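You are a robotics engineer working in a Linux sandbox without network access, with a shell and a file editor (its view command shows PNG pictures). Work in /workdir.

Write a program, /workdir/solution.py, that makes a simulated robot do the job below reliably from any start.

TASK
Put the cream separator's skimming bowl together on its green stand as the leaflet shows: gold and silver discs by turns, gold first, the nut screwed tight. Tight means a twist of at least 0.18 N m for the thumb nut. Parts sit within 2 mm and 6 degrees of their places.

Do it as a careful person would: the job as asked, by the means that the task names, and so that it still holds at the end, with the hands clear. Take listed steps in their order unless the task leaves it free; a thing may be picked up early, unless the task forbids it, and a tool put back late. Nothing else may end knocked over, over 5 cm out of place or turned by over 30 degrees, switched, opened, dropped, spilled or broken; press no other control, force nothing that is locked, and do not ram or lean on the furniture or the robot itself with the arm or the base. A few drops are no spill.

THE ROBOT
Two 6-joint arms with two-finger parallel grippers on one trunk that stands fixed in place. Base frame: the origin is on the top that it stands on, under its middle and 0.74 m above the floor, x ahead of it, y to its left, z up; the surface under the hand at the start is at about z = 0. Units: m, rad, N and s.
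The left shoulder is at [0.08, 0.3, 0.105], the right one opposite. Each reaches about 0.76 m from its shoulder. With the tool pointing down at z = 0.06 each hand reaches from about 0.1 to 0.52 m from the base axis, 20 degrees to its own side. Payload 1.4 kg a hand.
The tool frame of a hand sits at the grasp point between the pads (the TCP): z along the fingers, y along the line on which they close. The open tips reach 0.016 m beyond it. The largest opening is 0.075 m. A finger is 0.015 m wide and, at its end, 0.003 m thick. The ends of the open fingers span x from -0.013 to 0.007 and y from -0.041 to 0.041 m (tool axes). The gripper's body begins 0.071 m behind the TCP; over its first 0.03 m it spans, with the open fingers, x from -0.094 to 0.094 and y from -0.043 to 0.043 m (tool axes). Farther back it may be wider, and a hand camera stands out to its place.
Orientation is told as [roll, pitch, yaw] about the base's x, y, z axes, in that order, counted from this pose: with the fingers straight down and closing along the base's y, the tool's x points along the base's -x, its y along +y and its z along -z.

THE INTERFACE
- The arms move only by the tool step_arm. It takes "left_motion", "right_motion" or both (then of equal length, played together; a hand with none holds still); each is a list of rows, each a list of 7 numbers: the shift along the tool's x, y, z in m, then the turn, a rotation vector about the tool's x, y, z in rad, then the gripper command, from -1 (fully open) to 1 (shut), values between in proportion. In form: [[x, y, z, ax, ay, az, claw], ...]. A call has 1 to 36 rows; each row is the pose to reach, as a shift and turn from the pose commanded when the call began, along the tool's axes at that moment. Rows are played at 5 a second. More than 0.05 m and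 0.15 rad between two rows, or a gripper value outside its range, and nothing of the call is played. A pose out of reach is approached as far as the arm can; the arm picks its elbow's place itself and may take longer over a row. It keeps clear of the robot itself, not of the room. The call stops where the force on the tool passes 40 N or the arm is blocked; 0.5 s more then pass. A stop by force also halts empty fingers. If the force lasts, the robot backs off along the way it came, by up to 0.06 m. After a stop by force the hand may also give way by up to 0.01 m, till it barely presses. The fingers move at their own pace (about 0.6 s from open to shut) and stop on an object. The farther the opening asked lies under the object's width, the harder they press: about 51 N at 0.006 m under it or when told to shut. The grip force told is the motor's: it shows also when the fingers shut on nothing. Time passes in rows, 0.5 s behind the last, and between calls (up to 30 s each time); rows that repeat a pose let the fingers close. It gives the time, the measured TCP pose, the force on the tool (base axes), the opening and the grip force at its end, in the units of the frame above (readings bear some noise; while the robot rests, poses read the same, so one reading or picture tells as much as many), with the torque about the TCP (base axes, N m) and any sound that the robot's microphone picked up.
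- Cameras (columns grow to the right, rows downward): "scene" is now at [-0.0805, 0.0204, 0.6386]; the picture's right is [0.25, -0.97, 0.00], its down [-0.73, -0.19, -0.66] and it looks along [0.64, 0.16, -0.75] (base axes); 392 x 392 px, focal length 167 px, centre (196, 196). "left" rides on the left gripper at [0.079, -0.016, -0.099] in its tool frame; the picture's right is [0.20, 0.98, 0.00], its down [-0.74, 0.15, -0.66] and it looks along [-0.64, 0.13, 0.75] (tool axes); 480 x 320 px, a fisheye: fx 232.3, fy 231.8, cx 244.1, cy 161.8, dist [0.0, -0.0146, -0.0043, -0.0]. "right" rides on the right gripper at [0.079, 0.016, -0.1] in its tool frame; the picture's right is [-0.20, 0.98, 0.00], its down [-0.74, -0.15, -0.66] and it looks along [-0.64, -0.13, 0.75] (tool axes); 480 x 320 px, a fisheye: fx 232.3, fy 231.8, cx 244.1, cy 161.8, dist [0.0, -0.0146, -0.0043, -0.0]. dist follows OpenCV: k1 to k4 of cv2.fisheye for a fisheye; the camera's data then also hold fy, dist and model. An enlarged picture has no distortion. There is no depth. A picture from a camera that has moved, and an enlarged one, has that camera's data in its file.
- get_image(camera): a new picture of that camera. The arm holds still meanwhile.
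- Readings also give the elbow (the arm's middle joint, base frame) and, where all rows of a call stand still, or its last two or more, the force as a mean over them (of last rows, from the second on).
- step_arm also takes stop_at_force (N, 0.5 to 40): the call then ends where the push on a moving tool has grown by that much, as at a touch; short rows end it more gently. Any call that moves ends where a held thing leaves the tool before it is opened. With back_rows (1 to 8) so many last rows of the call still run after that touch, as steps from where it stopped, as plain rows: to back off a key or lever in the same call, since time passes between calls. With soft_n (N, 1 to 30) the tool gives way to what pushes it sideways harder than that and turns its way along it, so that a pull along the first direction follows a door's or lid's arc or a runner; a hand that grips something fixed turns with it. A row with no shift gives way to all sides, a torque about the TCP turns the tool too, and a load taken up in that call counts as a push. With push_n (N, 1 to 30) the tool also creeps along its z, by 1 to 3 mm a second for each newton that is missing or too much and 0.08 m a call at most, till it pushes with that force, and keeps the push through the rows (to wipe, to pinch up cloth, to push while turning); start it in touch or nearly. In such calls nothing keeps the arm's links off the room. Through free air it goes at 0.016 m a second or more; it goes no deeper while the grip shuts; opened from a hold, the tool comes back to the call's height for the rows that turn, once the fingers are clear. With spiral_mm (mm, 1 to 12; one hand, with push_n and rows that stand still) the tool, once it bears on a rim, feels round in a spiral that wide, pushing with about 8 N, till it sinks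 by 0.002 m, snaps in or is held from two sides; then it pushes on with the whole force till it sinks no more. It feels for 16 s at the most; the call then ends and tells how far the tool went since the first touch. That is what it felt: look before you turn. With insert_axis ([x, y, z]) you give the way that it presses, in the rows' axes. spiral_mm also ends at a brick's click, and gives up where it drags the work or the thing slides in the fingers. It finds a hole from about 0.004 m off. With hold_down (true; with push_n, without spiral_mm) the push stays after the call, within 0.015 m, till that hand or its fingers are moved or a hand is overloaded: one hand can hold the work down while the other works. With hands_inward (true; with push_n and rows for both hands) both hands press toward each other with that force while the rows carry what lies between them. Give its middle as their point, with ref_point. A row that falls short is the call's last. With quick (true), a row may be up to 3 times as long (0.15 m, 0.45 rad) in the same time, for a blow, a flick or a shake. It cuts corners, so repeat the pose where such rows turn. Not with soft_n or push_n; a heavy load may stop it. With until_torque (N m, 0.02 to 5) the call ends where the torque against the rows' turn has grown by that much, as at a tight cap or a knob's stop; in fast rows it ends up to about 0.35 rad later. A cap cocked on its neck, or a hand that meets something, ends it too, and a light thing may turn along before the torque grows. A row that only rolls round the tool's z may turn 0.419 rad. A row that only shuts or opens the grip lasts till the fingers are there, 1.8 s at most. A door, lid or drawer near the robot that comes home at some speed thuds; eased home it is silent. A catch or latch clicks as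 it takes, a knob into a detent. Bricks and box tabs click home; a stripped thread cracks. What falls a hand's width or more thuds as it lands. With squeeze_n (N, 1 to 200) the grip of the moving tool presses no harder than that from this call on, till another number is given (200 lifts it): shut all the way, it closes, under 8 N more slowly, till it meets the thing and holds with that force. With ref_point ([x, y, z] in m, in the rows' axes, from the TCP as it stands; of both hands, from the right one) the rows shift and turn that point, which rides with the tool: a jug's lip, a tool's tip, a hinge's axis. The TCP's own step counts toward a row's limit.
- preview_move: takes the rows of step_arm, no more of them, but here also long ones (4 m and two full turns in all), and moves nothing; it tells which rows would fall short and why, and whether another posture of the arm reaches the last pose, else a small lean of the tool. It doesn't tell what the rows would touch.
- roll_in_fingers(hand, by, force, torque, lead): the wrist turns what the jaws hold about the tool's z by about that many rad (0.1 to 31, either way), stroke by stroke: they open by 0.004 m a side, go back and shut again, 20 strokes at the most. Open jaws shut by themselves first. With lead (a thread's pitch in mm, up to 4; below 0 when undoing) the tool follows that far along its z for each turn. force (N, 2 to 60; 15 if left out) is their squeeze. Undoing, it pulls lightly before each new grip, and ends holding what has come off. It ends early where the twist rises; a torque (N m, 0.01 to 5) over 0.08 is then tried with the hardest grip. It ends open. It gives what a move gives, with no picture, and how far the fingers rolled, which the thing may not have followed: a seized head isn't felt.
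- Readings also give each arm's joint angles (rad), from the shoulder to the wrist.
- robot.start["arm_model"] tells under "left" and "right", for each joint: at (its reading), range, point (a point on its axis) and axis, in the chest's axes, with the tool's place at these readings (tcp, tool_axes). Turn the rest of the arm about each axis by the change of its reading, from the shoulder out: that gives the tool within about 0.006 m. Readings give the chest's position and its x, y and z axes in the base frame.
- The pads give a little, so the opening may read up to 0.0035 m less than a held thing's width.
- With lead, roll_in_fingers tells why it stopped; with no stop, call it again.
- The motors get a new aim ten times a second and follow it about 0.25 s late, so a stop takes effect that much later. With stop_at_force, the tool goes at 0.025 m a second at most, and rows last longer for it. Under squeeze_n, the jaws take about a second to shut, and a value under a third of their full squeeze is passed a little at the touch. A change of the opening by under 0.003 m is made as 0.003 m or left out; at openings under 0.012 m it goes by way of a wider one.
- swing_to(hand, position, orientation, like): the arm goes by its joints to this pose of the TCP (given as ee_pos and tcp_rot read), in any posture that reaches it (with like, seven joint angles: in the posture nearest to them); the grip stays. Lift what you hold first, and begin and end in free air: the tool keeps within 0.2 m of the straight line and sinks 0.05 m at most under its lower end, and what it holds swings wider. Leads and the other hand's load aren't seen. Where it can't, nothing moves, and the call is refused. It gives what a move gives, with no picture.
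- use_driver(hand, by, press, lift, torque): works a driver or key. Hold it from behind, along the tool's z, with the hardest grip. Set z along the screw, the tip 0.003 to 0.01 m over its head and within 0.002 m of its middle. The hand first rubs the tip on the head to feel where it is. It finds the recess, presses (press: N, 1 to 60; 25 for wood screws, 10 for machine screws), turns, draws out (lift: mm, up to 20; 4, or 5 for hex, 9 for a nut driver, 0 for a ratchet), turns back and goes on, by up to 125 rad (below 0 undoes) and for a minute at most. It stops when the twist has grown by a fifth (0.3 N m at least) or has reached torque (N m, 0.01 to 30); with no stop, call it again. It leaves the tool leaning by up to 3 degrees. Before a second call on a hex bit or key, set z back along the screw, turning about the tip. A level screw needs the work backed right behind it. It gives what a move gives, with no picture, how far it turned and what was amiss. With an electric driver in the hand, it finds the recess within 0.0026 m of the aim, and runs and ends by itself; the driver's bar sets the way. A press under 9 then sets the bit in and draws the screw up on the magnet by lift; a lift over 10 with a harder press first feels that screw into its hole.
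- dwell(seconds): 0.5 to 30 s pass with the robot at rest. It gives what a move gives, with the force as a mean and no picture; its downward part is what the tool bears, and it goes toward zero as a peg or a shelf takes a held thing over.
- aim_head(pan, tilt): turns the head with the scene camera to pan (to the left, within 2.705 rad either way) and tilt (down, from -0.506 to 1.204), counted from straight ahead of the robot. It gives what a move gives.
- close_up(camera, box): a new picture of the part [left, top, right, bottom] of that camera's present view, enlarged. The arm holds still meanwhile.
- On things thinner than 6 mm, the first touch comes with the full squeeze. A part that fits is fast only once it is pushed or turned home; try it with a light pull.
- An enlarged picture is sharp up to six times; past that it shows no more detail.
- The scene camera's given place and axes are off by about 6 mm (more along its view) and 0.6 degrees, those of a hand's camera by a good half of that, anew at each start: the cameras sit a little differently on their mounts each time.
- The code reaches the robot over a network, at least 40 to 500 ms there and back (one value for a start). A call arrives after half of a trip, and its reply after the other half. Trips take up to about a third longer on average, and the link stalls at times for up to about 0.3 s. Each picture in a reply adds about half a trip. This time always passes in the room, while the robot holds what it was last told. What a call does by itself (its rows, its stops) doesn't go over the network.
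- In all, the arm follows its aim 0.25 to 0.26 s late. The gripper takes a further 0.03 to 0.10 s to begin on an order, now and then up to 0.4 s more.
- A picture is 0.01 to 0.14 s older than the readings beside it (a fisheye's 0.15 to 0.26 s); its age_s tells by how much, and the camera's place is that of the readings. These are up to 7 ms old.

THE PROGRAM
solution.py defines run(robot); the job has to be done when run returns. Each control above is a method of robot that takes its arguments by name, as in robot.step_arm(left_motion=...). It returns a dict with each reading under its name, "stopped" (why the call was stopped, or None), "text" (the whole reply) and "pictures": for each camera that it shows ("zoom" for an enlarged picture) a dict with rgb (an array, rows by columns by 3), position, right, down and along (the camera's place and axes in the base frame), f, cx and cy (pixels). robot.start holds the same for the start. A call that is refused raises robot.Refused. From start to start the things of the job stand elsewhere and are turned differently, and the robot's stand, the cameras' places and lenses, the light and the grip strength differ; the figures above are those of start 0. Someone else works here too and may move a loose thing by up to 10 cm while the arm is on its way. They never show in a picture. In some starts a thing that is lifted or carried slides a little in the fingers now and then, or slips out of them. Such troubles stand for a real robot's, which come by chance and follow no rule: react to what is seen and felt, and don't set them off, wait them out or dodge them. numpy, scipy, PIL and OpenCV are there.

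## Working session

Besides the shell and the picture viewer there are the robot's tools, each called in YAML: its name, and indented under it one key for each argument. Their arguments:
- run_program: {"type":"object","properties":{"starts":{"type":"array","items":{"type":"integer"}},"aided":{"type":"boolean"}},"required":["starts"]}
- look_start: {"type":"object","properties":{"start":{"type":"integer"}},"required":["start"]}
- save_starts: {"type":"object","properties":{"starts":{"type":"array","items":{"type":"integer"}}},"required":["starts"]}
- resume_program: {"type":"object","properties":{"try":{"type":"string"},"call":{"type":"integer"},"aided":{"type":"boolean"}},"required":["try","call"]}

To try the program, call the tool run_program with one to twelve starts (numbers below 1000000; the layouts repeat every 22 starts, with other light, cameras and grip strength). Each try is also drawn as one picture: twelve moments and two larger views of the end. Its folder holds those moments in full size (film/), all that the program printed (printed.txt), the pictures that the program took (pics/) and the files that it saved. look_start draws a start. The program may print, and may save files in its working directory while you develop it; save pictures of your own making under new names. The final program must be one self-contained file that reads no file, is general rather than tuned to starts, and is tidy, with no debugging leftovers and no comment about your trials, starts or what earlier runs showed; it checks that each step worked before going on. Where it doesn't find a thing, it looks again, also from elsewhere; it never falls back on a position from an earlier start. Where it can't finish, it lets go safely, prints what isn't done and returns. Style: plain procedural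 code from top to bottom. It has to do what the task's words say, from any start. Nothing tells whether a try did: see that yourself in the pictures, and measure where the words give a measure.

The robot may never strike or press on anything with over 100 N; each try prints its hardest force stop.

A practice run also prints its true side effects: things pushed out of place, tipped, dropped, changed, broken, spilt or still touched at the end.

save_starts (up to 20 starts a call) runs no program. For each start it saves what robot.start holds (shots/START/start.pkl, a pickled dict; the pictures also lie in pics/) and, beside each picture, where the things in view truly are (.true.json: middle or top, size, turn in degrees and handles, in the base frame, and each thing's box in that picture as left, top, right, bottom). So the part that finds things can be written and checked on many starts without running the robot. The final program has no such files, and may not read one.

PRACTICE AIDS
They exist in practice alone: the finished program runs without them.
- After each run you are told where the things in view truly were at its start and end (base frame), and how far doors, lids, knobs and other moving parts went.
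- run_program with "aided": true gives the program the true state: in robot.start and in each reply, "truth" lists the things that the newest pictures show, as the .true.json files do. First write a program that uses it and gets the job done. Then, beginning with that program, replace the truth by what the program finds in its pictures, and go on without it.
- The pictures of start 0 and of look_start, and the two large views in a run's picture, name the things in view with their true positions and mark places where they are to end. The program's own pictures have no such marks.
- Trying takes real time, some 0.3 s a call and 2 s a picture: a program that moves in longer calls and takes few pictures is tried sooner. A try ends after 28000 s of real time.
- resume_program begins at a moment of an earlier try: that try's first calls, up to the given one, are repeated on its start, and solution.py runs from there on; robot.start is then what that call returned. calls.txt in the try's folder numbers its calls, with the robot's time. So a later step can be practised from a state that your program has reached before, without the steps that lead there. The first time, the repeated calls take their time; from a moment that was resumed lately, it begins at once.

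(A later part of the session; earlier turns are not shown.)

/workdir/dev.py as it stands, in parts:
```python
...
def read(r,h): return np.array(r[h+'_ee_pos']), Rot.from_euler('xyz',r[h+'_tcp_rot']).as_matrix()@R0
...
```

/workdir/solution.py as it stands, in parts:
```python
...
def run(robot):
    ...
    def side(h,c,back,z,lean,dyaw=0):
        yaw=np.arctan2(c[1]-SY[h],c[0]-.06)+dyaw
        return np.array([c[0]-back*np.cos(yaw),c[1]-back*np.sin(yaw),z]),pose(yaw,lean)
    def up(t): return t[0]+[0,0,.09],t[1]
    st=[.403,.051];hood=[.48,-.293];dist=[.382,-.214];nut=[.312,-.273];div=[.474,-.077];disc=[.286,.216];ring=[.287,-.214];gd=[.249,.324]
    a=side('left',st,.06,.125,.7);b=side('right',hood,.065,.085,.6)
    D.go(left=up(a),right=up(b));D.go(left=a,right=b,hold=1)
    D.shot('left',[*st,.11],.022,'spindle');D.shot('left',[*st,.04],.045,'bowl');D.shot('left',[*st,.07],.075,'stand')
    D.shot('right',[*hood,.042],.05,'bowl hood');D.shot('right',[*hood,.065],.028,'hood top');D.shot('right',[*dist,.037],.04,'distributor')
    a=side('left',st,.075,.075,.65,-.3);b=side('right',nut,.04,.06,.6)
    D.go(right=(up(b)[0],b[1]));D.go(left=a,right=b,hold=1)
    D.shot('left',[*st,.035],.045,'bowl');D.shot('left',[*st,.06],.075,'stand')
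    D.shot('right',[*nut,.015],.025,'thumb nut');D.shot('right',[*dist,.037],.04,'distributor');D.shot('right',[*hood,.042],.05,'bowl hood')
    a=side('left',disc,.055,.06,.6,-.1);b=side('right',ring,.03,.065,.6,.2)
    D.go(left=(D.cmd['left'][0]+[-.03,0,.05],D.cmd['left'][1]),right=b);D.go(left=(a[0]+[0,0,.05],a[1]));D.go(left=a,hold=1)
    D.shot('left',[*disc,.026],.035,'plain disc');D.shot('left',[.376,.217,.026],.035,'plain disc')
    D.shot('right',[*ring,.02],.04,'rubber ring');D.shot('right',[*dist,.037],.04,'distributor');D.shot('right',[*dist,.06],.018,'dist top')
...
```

View /workdir/tmp/a.png

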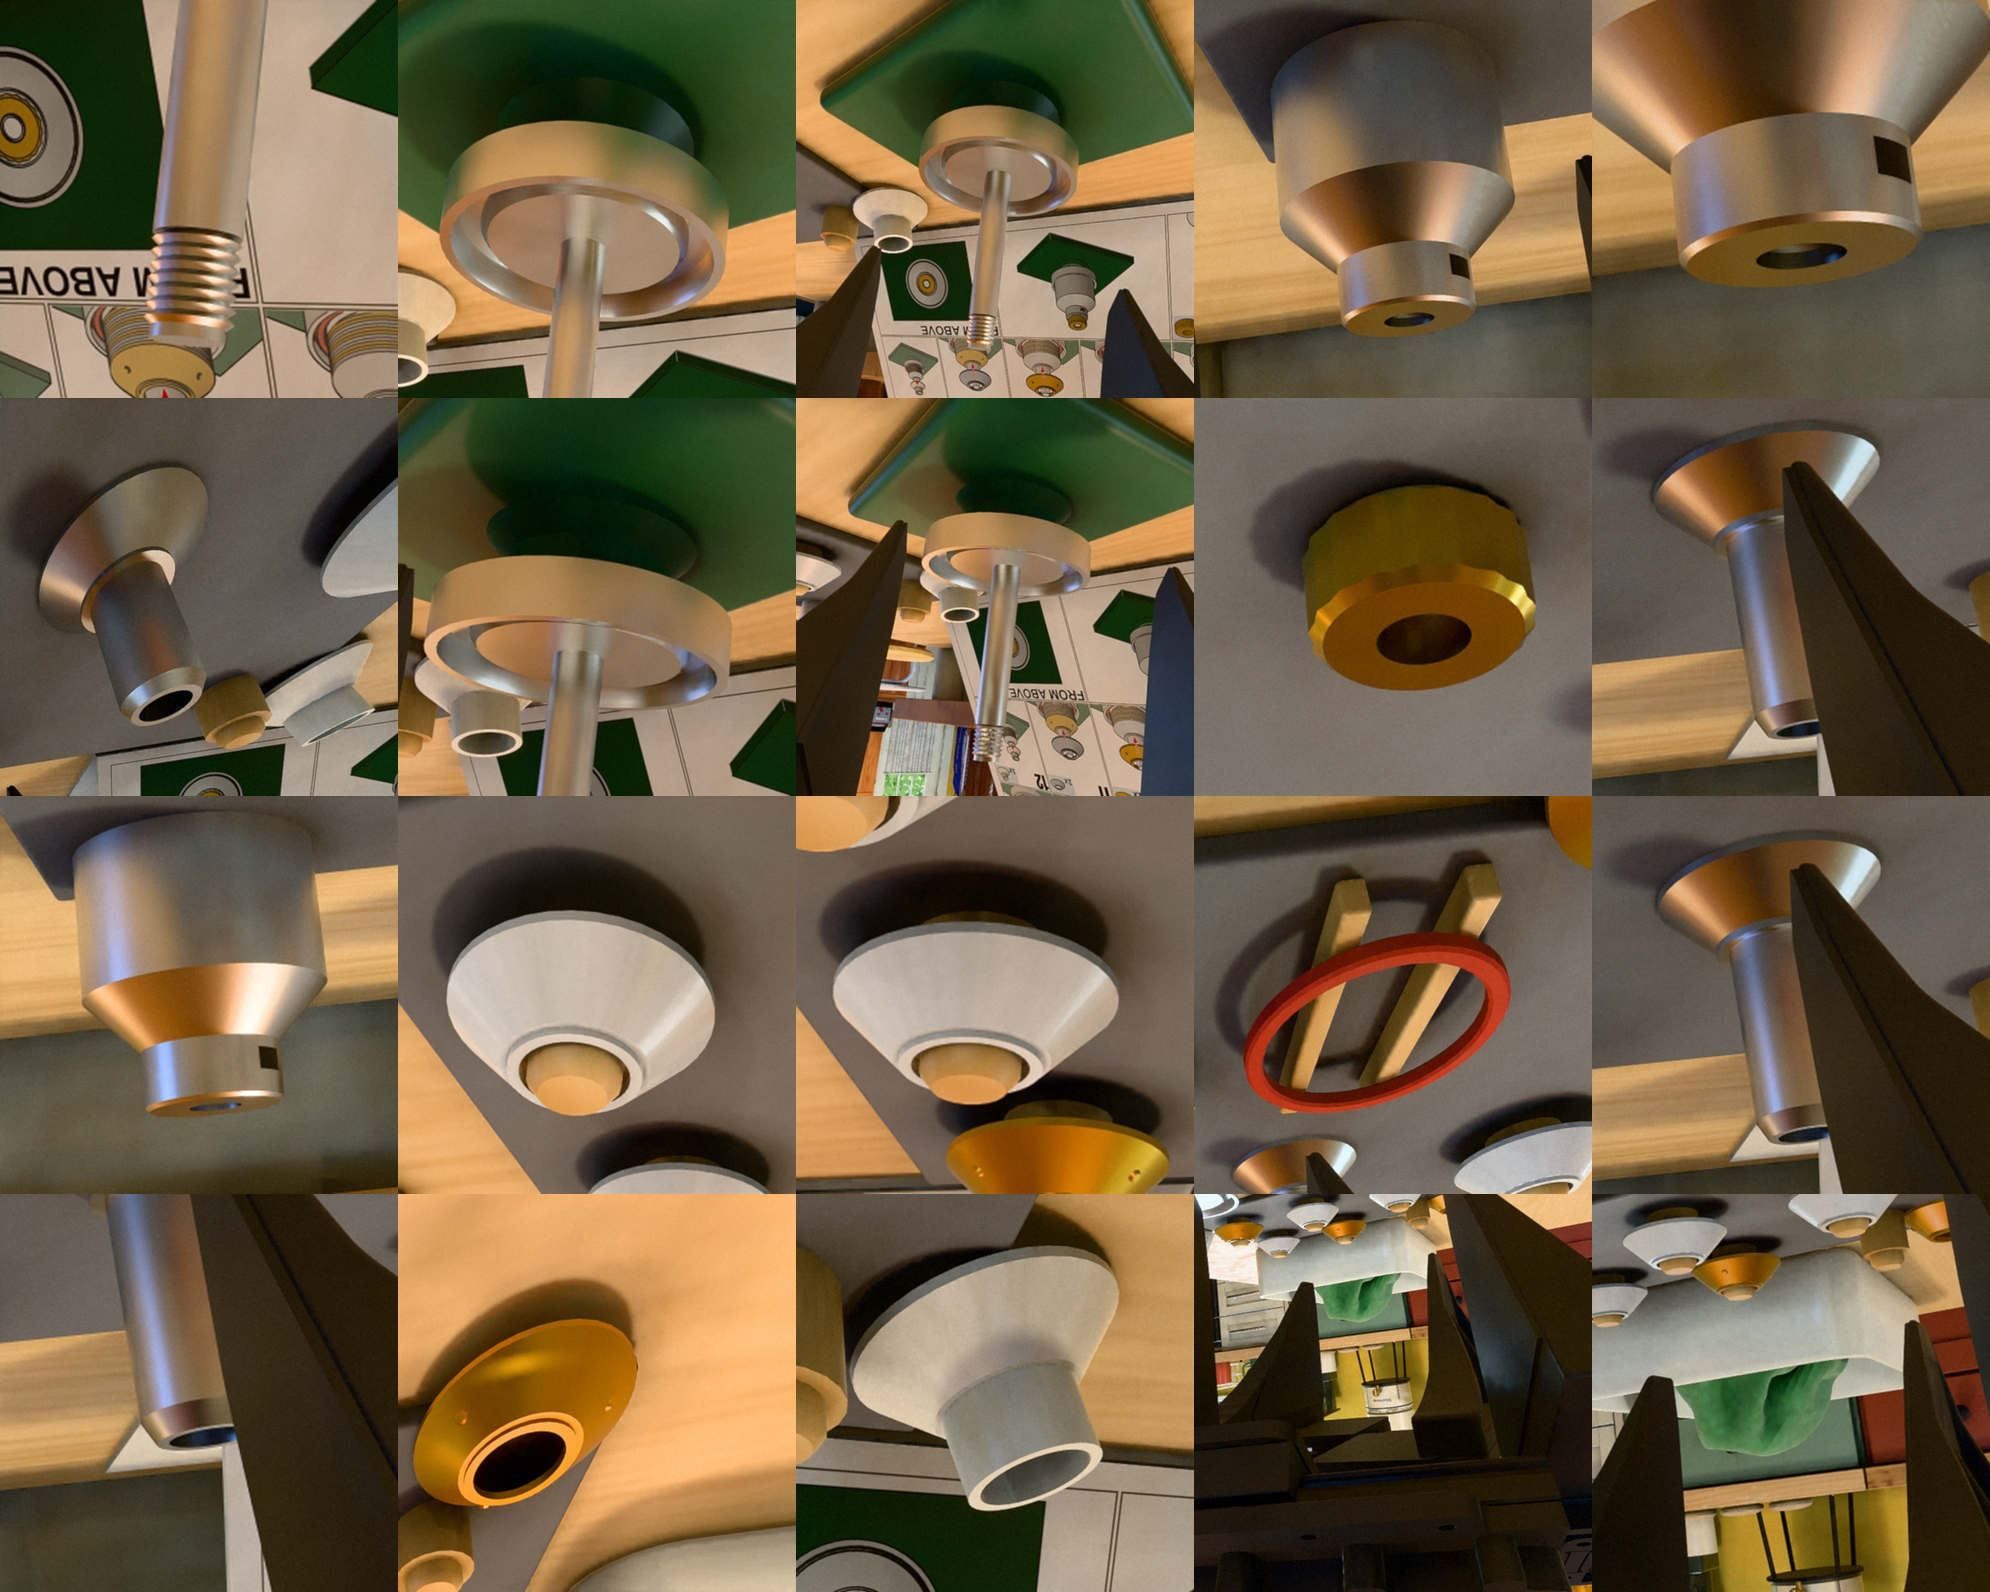

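View /workdir/tmp/b.png

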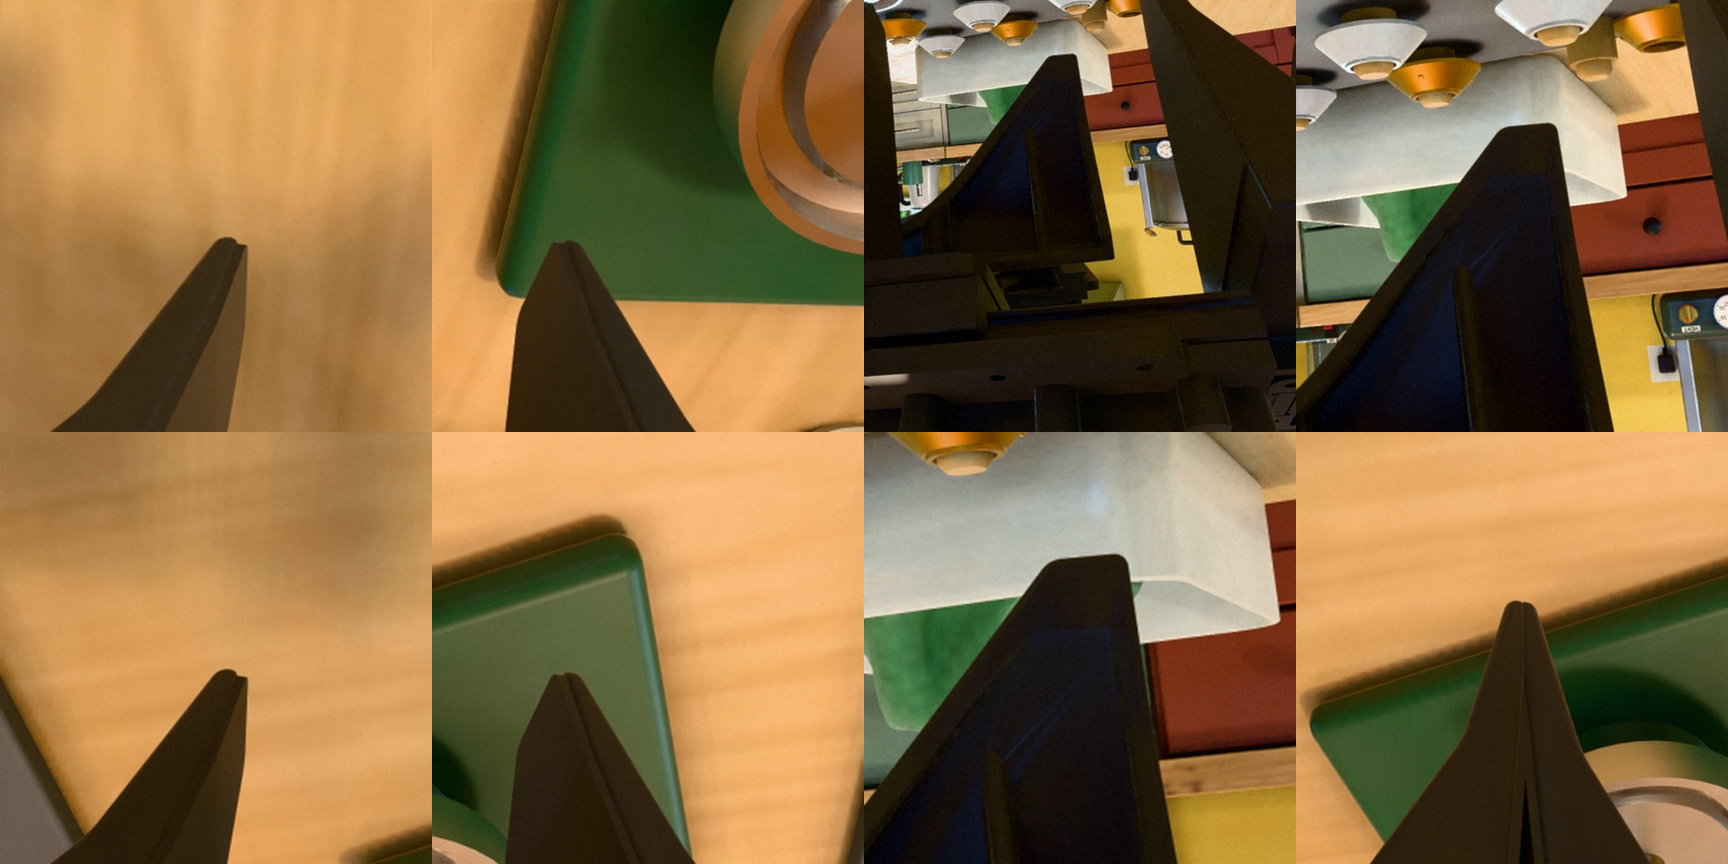

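```bash
cd /workdir
cat > vis.py <<'E'
import cv2
import numpy as np
from scipy.spatial.transform import Rotation

UP = np.array([0.0, 0.0, 1.0])

# Outer profiles (radius, height in mm; weight of the circle as an edge), from the foot upward.
PROFILES = {
    "disc": [(0, 0, 0), (27, 0, 1), (27, 1.5, 1), (13.5, 15, .5), (12.5, 15, .3), (12.5, 16, .5), (10.3, 16, 1), (10.3, 5, 0), (0, 5, 0)],
    "divider": [(0, 0, 0), (27, 0, 1), (27, 1.5, 1), (13, 15, .5), (13, 30, 1), (10.5, 30, 1), (10.5, 5, 0), (0, 5, 0)],
    "distributor": [(0, 0, 0), (24.5, 0, 1), (24.5, 1.5, 1), (11.5, 14.5, .7), (9.5, 14.5, .7), (9.5, 54, 1), (7.5, 58, 1), (6, 58, 1), (6, 5, 0), (0, 5, 0)],
    "hood": [(0, 0, 0), (31.5, 0, 1), (31.5, 38, 1), (15.5, 54, 1), (15.5, 66, 1), (14.5, 67, 1), (6, 67, 1), (6, 40, 0), (0, 40, 0)],
    "nut": [(0, 0, 0), (13, 0, .3), (14.7, 1.5, .5), (14.7, 12.5, .5), (13, 14, 1), (6, 14, 1), (6, 1, 0), (0, 1, 0)],
    "ring": [(27.5, 0, 1), (31.5, 0, 1), (31.5, 4.5, .5), (27.5, 4.5, .5), (27.5, 0, 0)],
    "peg": [(0, 0, 0), (12.5, 0, 1), (12.5, 22, 1), (9.5, 22, .5), (9.5, 26, .3), (6.5, 30, 1), (0, 30, 0)],
    "stand": [(0, 24, 0), (36, 24, 1), (36, 39, 1), (33.5, 39, 1), (32, 31, .5), (27, 31, .5), (25, 36, 1), (5.6, 36, 1), (5.6, 107, .5), (5.6, 119, 0), (4.5, 121, 1), (0, 121, 0)],
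}


def unit(v):
    return v / np.linalg.norm(v, axis=-1, keepdims=True)


def turn(rotvec):
    return Rotation.from_rotvec(rotvec).as_matrix()


def frame_about(axis, toward):
    """Axes whose z is axis and whose x points as nearly as possible along toward."""
    y = unit(np.cross(axis, toward))
    return np.column_stack([np.cross(y, axis), y, axis])


def hidden_by(body, points, eye):
    """Which points the body hides from the eye."""
    axes = frame_about(body["axis"], eye - body["foot"])
    p = (points - body["foot"]) @ axes * 1e3
    d = unit((eye - points) @ axes)
    shape = np.array(body["shape"])
    (r0, z0), (r1, z1) = shape[:-1, :2].T, shape[1:, :2].T
    nr, nz = z1 - z0, r0 - r1
    k = nr * r0 + nz * z0 - nz * p[:, 2:]
    m = nz * d[:, 2:]
    a = nr ** 2 * (d[:, :1] ** 2 + d[:, 1:2] ** 2) - m * m
    b = nr ** 2 * (p[:, :1] * d[:, :1] + p[:, 1:2] * d[:, 1:2]) + k * m
    c = nr ** 2 * (p[:, :1] ** 2 + p[:, 1:2] ** 2) - k * k
    square = np.where(nr == 0, 0.0, b * b - a * c)
    hidden = np.zeros(len(points), bool)
    for sign in (-1, 1):
        t = (-b + sign * np.sqrt(np.abs(square))) / (a + 1e-12)
        r = np.hypot(p[:, :1] + t * d[:, :1], p[:, 1:2] + t * d[:, 1:2])
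        along = ((r - r0) * (r1 - r0) + (p[:, 2:] + t * d[:, 2:] - z0) * nr) / (nr ** 2 + nz ** 2)
        hidden |= ((square >= 0) & (t > 0.4) & (along >= 0) & (along <= 1) & (k - m * t) * nr.__ge__(0) .__class__(1) if False else (square >= 0) & (t > 0.4) & (along >= 0) & (along <= 1) & ((k - m * t) * nr >= 0)).any(axis=1)
    return hidden


def outline(body, eye, spacing=2.0):
    """The body's visible edges: points, their directions, weights and places in the profile."""
    axes = frame_about(body["axis"], eye - body["foot"])
    far, _, high = (eye - body["foot"]) @ axes * 1e3
    shape = np.array(body["shape"], float)
    rows = []
    for i, (r, z, weight) in enumerate(shape):
        if weight > 0:
            n = max(12, int(2 * np.pi * r / spacing))
            a = (np.arange(n) + 0.5) * 2 * np.pi / n
            rows.append(np.column_stack([r * np.cos(a), r * np.sin(a), 0 * a + z, -np.sin(a), np.cos(a), 0 * a, 0 * a + weight, 0 * a + i]))
    for i, ((r0, z0, _), (r1, z1, _)) in enumerate(zip(shape, shape[1:])):
        n = int(np.hypot(r1 - r0, z1 - z0) / spacing)
        if z1 <= z0 or n == 0:
            continue
        cos = (r0 - (r0 - r1) * (high - z0) / (z1 - z0)) / max(far, 1e-6)
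        if abs(cos) < 1:
            s = (np.arange(n) + 0.5) / n
            r = r0 + s * (r1 - r0) + 0.01
            for sin in (np.sqrt(1 - cos * cos), -np.sqrt(1 - cos * cos)):
                way = unit(np.array([(r1 - r0) * cos, (r1 - r0) * sin, z1 - z0]))
                rows.append(np.column_stack([r * cos, r * sin, z0 + s * (z1 - z0), np.tile(way, (n, 1)), 0 * s + 1, i + s]))
    rows = np.vstack(rows)
    points = rows[:, :3] @ axes.T * 1e-3 + body["foot"]
    seen = ~hidden_by(body, points, eye)
    return points[seen], rows[seen, 3:6] @ axes.T, rows[seen, 6], rows[seen, 7]


def make_view(pic, eye, axes):
    """A close-up with its camera's place, made ready for edge searches."""
    tone = np.sqrt(pic["rgb"].astype(np.float32) / 255 + 0.01)
    return {"rgb": pic["rgb"], "tone": cv2.GaussianBlur(tone, (0, 0), 0.7), "f": pic["f"],
            "centre": np.array([pic["cx"], pic["cy"]]) - 0.5, "eye": eye, "axes": axes,
            "free": np.ones(tone.shape[:2], bool)}


def project(view, points):
    v = (points - view["eye"]) @ view["axes"]
    return v[..., :2] / np.maximum(v[..., 2:], 1e-3) * view["f"] + view["centre"]


def edges_in_view(view, body, others=(), spacing=2.0):
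    points, ways, weights, places = outline(body, view["eye"], spacing)
    pixels = project(view, points)
    size = len(view["free"])
    keep = ((pixels > 3) & (pixels < size - 4)).all(axis=1)
    keep[keep] = view["free"][pixels[keep, 1].astype(int), pixels[keep, 0].astype(int)]
    for other in others:
        keep &= ~hidden_by(other, points, view["eye"])
    points, pixels = points[keep], pixels[keep]
    tangents = unit(project(view, points + 1e-4 * ways[keep]) - pixels)
    return points, pixels, tangents[:, ::-1] * [1, -1], weights[keep], places[keep]


def edge_peaks(view, pixels, normals, reach):
    """Offsets and strengths of the picture's edges along each normal."""
    steps = np.arange(-reach - 2, reach + 3, dtype=np.float32)
    line = pixels[:, None] + steps[:, None] * normals[:, None]
    side = normals[:, None, ::-1] * [1, -1]
    tone = sum(cv2.remap(view["tone"], (line + s * side).astype(np.float32), None, cv2.INTER_LINEAR, borderMode=cv2.BORDER_REPLICATE)
               for s in (-2, 0, 2)) / 3
    slope = np.linalg.norm(tone[:, 2:] - tone[:, :-2], axis=2)
    before, here, after = slope[:, :-2], slope[:, 1:-1], slope[:, 2:]
    peak = (here > before) & (here >= after)
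    offsets = steps[2:-2] + np.where(peak, 0.5 * (before - after) / np.minimum(before - 2 * here + after, -1e-9), 0)
    return offsets, peak * here ** 2 / (here ** 2 + 0.04 ** 2)


def pixel_slopes(view, points, normals):
    """How far each edge moves along its normal (pixels) for each metre that its point moves."""
    v = (points - view["eye"]) @ view["axes"]
    g = np.column_stack([normals, -(normals * v[:, :2]).sum(axis=1) / v[:, 2]]) * view["f"] / v[:, 2:]
    return g @ view["axes"].T


def fit_body(view, body, others=(), blur=6.0, shift=0.02, tilt=0.15, spacing=2.0):
    """The pose near the given one that lays the body's edges on the picture's, with a score from 0 to 1."""
    first, body = body, dict(body, score=0.0)
    prior = np.diag([shift ** -2] * 3 + [tilt ** -2] * 3)
    for sigma in (blur, blur / 2.5, 1.2):
        points, pixels, normals, weights, _ = edges_in_view(view, body, others, spacing)
        if len(points) < 20:
            return body
        offsets, strengths = edge_peaks(view, pixels, normals, int(2.5 * sigma) + 2)
        g = pixel_slopes(view, points, normals)
        slopes = np.hstack([g, np.cross(points - body["foot"], g)])
        gone = np.r_[body["foot"] - first["foot"], np.cross(first["axis"], body["axis"])]
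        step = np.zeros(6)
        for s in sigma * np.array([1, 1, 0.85, 0.7, 0.6, 0.6]):
            match = strengths * np.exp(-0.5 * ((offsets - (slopes @ step)[:, None]) / s) ** 2)
            share = match * (weights / (match.sum(axis=1) + 0.15))[:, None] / (8 * s * s)
            info = slopes.T @ (slopes * share.sum(axis=1)[:, None]) + prior
            step = np.linalg.solve(info, slopes.T @ (share * offsets).sum(axis=1) - prior @ gone)
        body["foot"] = body["foot"] + step[:3]
        body["axis"] = turn(step[3:]) @ body["axis"]
    match = strengths * np.exp(-0.5 * ((offsets - (slopes @ step)[:, None]) / 1.0) ** 2)
    body["score"] = float(weights @ match.max(axis=1) / weights.sum())
    body["seen"] = float(weights.sum() * spacing)
    body["info"] = info
    return body


def direction_maps(view, shrink):
    """For eight directions, how much each pixel of the shrunk picture looks like an edge across it."""
    if shrink not in view:
        small = cv2.resize(view["tone"], None, fx=1 / shrink, fy=1 / shrink, interpolation=cv2.INTER_AREA)
        gx, gy = cv2.Sobel(small, cv2.CV_32F, 1, 0) / 4, cv2.Sobel(small, cv2.CV_32F, 0, 1) / 4
        xx, xy, yy = (gx * gx).sum(axis=2), (gx * gy).sum(axis=2), (gy * gy).sum(axis=2)
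        maps = []
        for a in np.arange(8) * np.pi / 8:
            across = np.cos(a) ** 2 * xx + np.sin(2 * a) * xy + np.sin(a) ** 2 * yy
            maps.append(cv2.GaussianBlur((across / (xx + yy + 1e-9)) ** 3 * across / (across + 0.06 ** 2), (0, 0), 0.7))
        view[shrink] = np.array(maps, np.float32)
    return view[shrink]


def likely_shifts(view, body, others, reach, count):
    """The best few guesses of the body's pose, shifted across the view by up to reach."""
    depth = (body["foot"] - view["eye"]) @ view["axes"][:, 2]
    scale = view["f"] / depth
    shrink = max(1, int(round(scale * 0.0011)))
    n = int(reach * scale / shrink) + 1
    maps = np.pad(direction_maps(view, shrink), ((0, 0), (n, n + 1), (n, n + 1)))
    _, pixels, normals, weights, _ = edges_in_view(view, body, others, 3.0)
    bins = np.round(np.arctan2(normals[:, 1], normals[:, 0]) * 8 / np.pi).astype(int) % 8
    total = np.zeros((2 * n + 1, 2 * n + 1), np.float32)
    for (u, v), k, weight in zip(((pixels + 0.5) / shrink).astype(int), bins, weights):
        total += weight * maps[k, v:v + 2 * n + 1, u:u + 2 * n + 1]
    rows, cols = np.nonzero(total == cv2.dilate(total, np.ones((5, 5), np.uint8)))
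    best = np.argsort(-total[rows, cols])[:count]
    return [dict(body, foot=body["foot"] + view["axes"][:, :2] @ [cols[i] - n, rows[i] - n] * shrink / scale,
                 rough=total[rows[i], cols[i]] / max(weights.sum(), 1)) for i in best]


def draw(view, bodies, scale=2):
    im = cv2.resize(view["rgb"], None, fx=scale, fy=scale, interpolation=cv2.INTER_CUBIC)
    for b in bodies:
        for u in edges_in_view(view, b, [o for o in bodies if o is not b], 2.5)[1]:
            cv2.circle(im, tuple(int(round(x)) for x in ((u + .5) * scale - .5) * 16), 16, (0, 255, 255), -1, cv2.LINE_AA, 4)
    cv2.putText(im, ' '.join('%.2f' % b.get('score', 0) for b in bodies), (5, 22), 0, .7, (255, 0, 255), 2)
    return im


def montage(ims, cols, path, size=None):
    size = size or max(i.shape[0] for i in ims)
    ims = [cv2.resize(i, (size, size), interpolation=cv2.INTER_AREA) for i in ims]
    ims += [ims[0] * 0] * (-len(ims) % cols)
    cv2.imwrite(path, np.vstack([np.hstack(ims[k:k + cols]) for k in range(0, len(ims), cols)])[..., ::-1])
E
python3 - <<'E'
s=open('/workdir/vis.py').read()
a=s.index("        hidden |= ");b=s.index("    return hidden\n")
s=s[:a]+"        hidden |= ((square >= 0) & (t > 0.4) & (along >= 0) & (along <= 1) & ((k - m * t) * nr >= 0)).any(axis=1)\n"+s[b:]
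open('/workdir/vis.py','w').write(s)
E
cat > cal1.py <<'E'
import pickle,time,json
from vis import *
from kin import *
KIND={'plain disc':'disc','studded disc':'disc','dividing disc':'divider','distributor':'distributor','bowl hood':'hood','thumb nut':'nut','rubber ring':'ring','bowl stand':'stand','bowl':'stand','stand':'stand'}
def pview(pic): return make_view(pic,np.array(pic['position']),np.c_[pic['right'],pic['down'],pic['along']])
def find(view,body,reach=.03):
    best=None
    for dz in (-.012,0,.012):
      for tl in ([0,0,0],[.2,0,0],[-.2,0,0],[0,.2,0],[0,-.2,0]) if body.get('tilted') else ([0,0,0],):
        b=dict(body,foot=body['foot']+unit(body['foot']-view['eye'])*dz,axis=turn(tl)@body['axis'])
        for g in likely_shifts(view,b,(),reach,2):
            f=fit_body(view,fit_body(view,g,blur=10))
            if best is None or f['score']>best['score']: best=f
    return best
def samples():
    S=[]
    for s in (0,3,7):
        for e in pickle.load(open(f'runs/005_start{s}/log.pkl','rb')):
            if 'obj' in e:
                o=e['obj'];S.append((e,KIND[o['name']],np.array([*o['centre'][:2],o['centre'][2]-o['size'][2]/2]),o['tilt']>0))
    P=dict(st=[.403,.051,0],hood=[.48,-.293,.008],dist=[.382,-.214,.008],nut=[.312,-.273,.008],div=[.474,-.077,.007],disc=[.286,.216,.018],d2=[.376,.217,.018],ring=[.287,-.214,.017],gd=[.249,.324,.008])
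    L=pickle.load(open('runs/006_start2/log.pkl','rb'))
    for i,k in {1:'st',2:'st',3:'hood',5:'dist',6:'st',7:'st',8:'nut',10:'hood',11:'disc',12:'d2',13:'ring',16:'gd',17:'div'}.items():
        S.append((L[i],KIND[L[i]['tag']],np.array(P[k]),k=='div'))
    return S
if __name__=='__main__':
    out=[];t=time.time()
    for e,k,p,tl in samples():
        v=pview(e['pic']);b=find(v,dict(shape=PROFILES[k],foot=p,axis=UP,kind=k,tilted=tl))
        out.append((e,k,p,tl,b))
    print(time.time()-t,len(out))
    pickle.dump(out,open('tmp/fits.pkl','wb'))
    for k in PROFILES:
        print(k,[round(o[4]['score'],2) for o in out if o[1]==k])
    ims=[]
    for k in PROFILES:
        ims+=[draw(pview(o[0]['pic']),[o[4]]) for o in out if o[1]==k][-3:]
    montage(ims[1:],5,'tmp/a.png',400)
E
python3 cal1.py
```

```text
6.115206241607666 55
disc [0.51, 0.68, 0.6, 0.6, 0.57, 0.62, 0.63, 0.59, 0.61, 0.43, 0.62, 0.66, 0.62, 0.64, 0.65, 0.61, 0.61, 0.56, 0.72, 0.61, 0.5, 0.62, 0.72, 0.53, 0.6, 0.52, 0.51]
divider [0.61, 0.63, 0.61, 0.59]
distributor [0.42, 0.47, 0.5, 0.37]
hood [0.5, 0.53, 0.48, 0.52, 0.55]
nut [0.8, 0.71, 0.66, 0.65]
ring [0.66, 0.63, 0.66, 0.59]
peg []
stand [0.62, 0.66, 0.65, 0.49, 0.58, 0.47, 0.52]
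```

View /workdir/tmp/a.png

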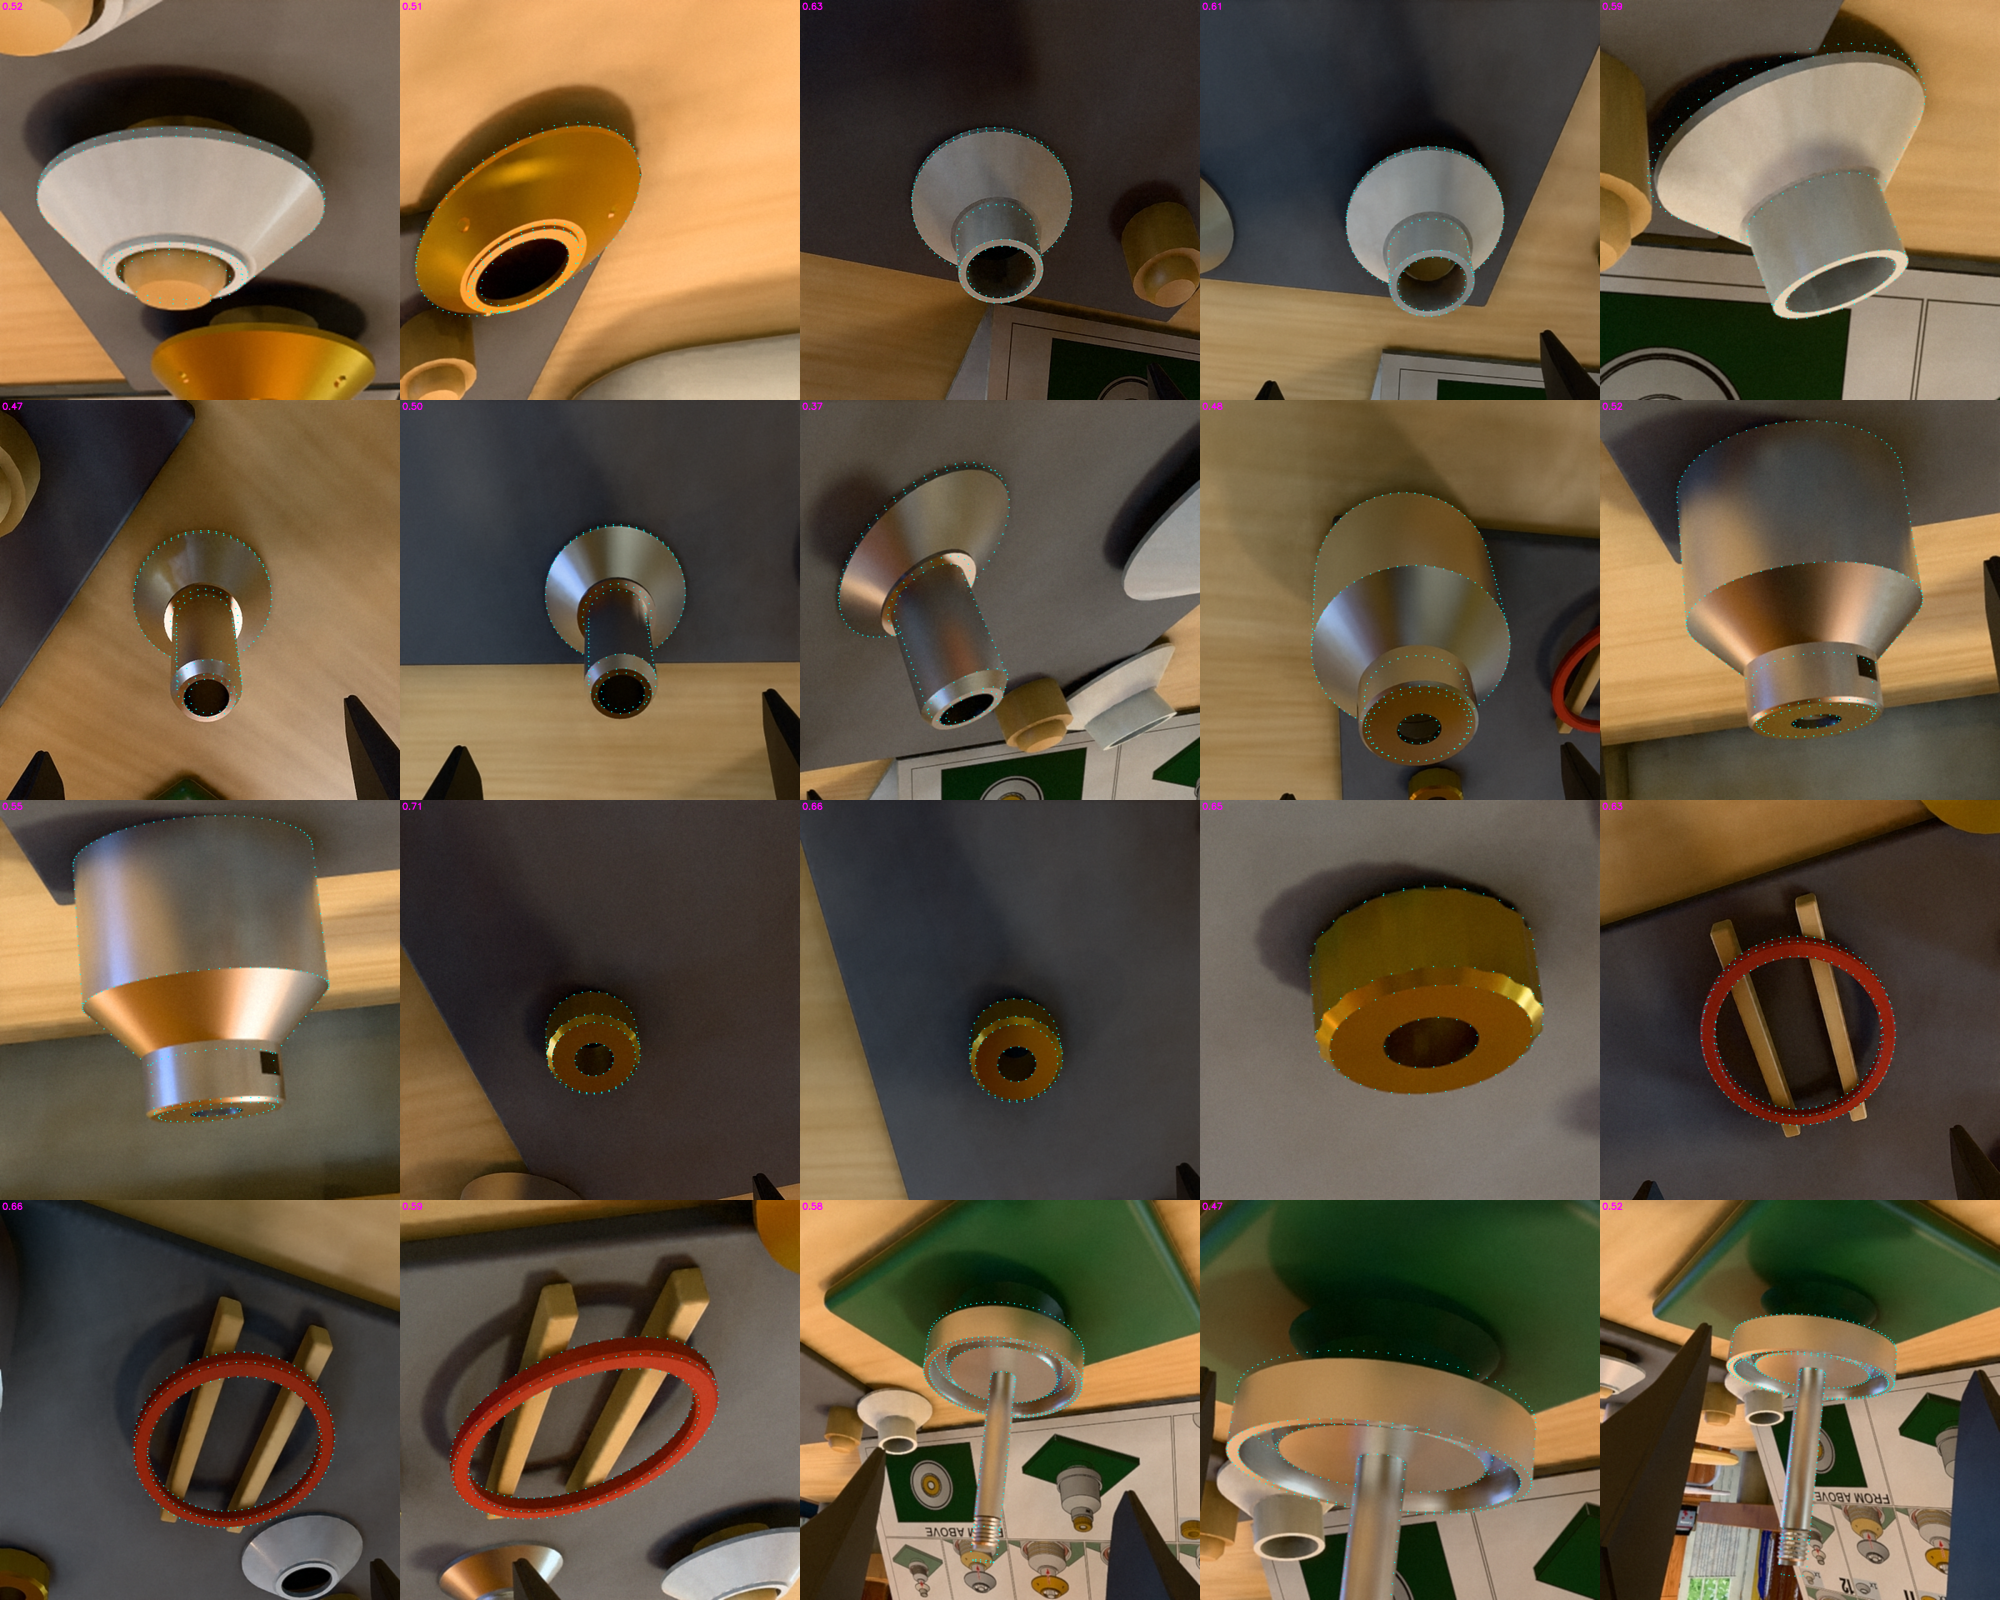

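```bash
cd /workdir; cat > cal2.py <<'E'
import pickle,sys
from cal1 import *
import vis
def hough(kind,fits,rr,zz,res=.25):
    rs=np.arange(rr[0],rr[1],res);zs=np.arange(zz[0],zz[1],res)
    A=np.zeros((len(zs),len(rs)));N=A.copy()
    for v,b in fits:
        ax=frame_about(b['axis'],v['eye']-b['foot'])
        t=v['tone'];gx=cv2.Sobel(t,cv2.CV_32F,1,0)/4;gy=cv2.Sobel(t,cv2.CV_32F,0,1)/4
        r,z=np.meshgrid(rs,zs)
        for a in np.arange(0,2*np.pi,.2):
            P=np.stack([r*np.cos(a),r*np.sin(a),z],-1)@ax.T*1e-3+b['foot'];T=ax@[-np.sin(a),np.cos(a),0]
            u=project(v,P);n=unit(project(v,P+1e-4*T)-u)[...,::-1]*[1,-1]
            u=u.astype(np.float32)
            g=np.linalg.norm(cv2.remap(gx,u,None,1)*n[...,:1]+cv2.remap(gy,u,None,1)*n[...,1:],axis=2)
            Q=P[::4,::4].reshape(-1,3);vis_=~hidden_by(b,Q+unit(v['eye']-Q)*.003,v['eye'])
            vis_=np.repeat(np.repeat(vis_.reshape(P[::4,::4].shape[:2]),4,0),4,1)[:len(zs),:len(rs)]
            A+=vis_*g/(g+.1);N+=vis_
    return rs,zs,A/(N+15)
def show(out,kinds,path):
    import matplotlib
    ims=[]
if __name__=='__main__':
    out=pickle.load(open(sys.argv[1],'rb'))
    ims=[]
    for k,rr,zz in[('disc',(5,31),(-4,20)),('divider',(5,31),(-4,34)),('distributor',(2,28),(-4,62)),('hood',(2,36),(-4,70)),('nut',(2,19),(-3,17)),('ring',(23,36),(-4,9)),('stand',(2,41),(18,45))]:
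        F=[(pview(o[0]['pic']),o[4]) for o in out if o[1]==k][-9:]
        rs,zs,H=hough(k,F,rr,zz)
        sc=int(min(900/len(zs),330/len(rs)*1.6))
        im=cv2.applyColorMap(np.uint8(np.clip(H/H.max(),0,1)*255),cv2.COLORMAP_INFERNO)[::-1]
        im=cv2.resize(im,None,fx=sc,fy=sc,interpolation=cv2.INTER_LINEAR)
        def px(r,z): return int(((r-rs[0])/.25+.5)*sc),int(((zs[-1]-z)/.25+.5)*sc)
        for r in range(0,45,5):
            cv2.putText(im,str(r),(px(r,0)[0]-6,im.shape[0]-3),0,.45,(255,255,255),1)
            for z in range(0,75,5):cv2.circle(im,px(r,z),1,(255,255,255),-1)
        for z in range(0,75,5): cv2.putText(im,str(z),(0,px(0,z)[1]+4),0,.45,(255,255,255),1)
        cv2.polylines(im,[np.array([px(r,z) for r,z,_ in F[0][1]['shape']])],False,(0,255,0),1)
        ims.append(im)
    M=np.zeros((1000,2000,3),np.uint8)
    for im,(x,y) in zip(ims,[(0,0),(1400,0),(540,0),(950,0),(0,510),(1400,1000-480),(0,0)][:5]):
        M[y:y+im.shape[0],x:x+im.shape[1]]=im[:1000-y,:2000-x]
    M2=np.zeros((520,2000,3),np.uint8);M2[:ims[5].shape[0],:ims[5].shape[1]]=ims[5][:520];s=cv2.resize(ims[6],None,fx=1.5,fy=1.5);M2[:s.shape[0],600:600+s.shape[1]]=s[:520]
    cv2.imwrite('tmp/a.png',np.vstack([M,M2]))
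E
python3 cal2.py tmp/fits.pkl
```

```text
(no output)
```

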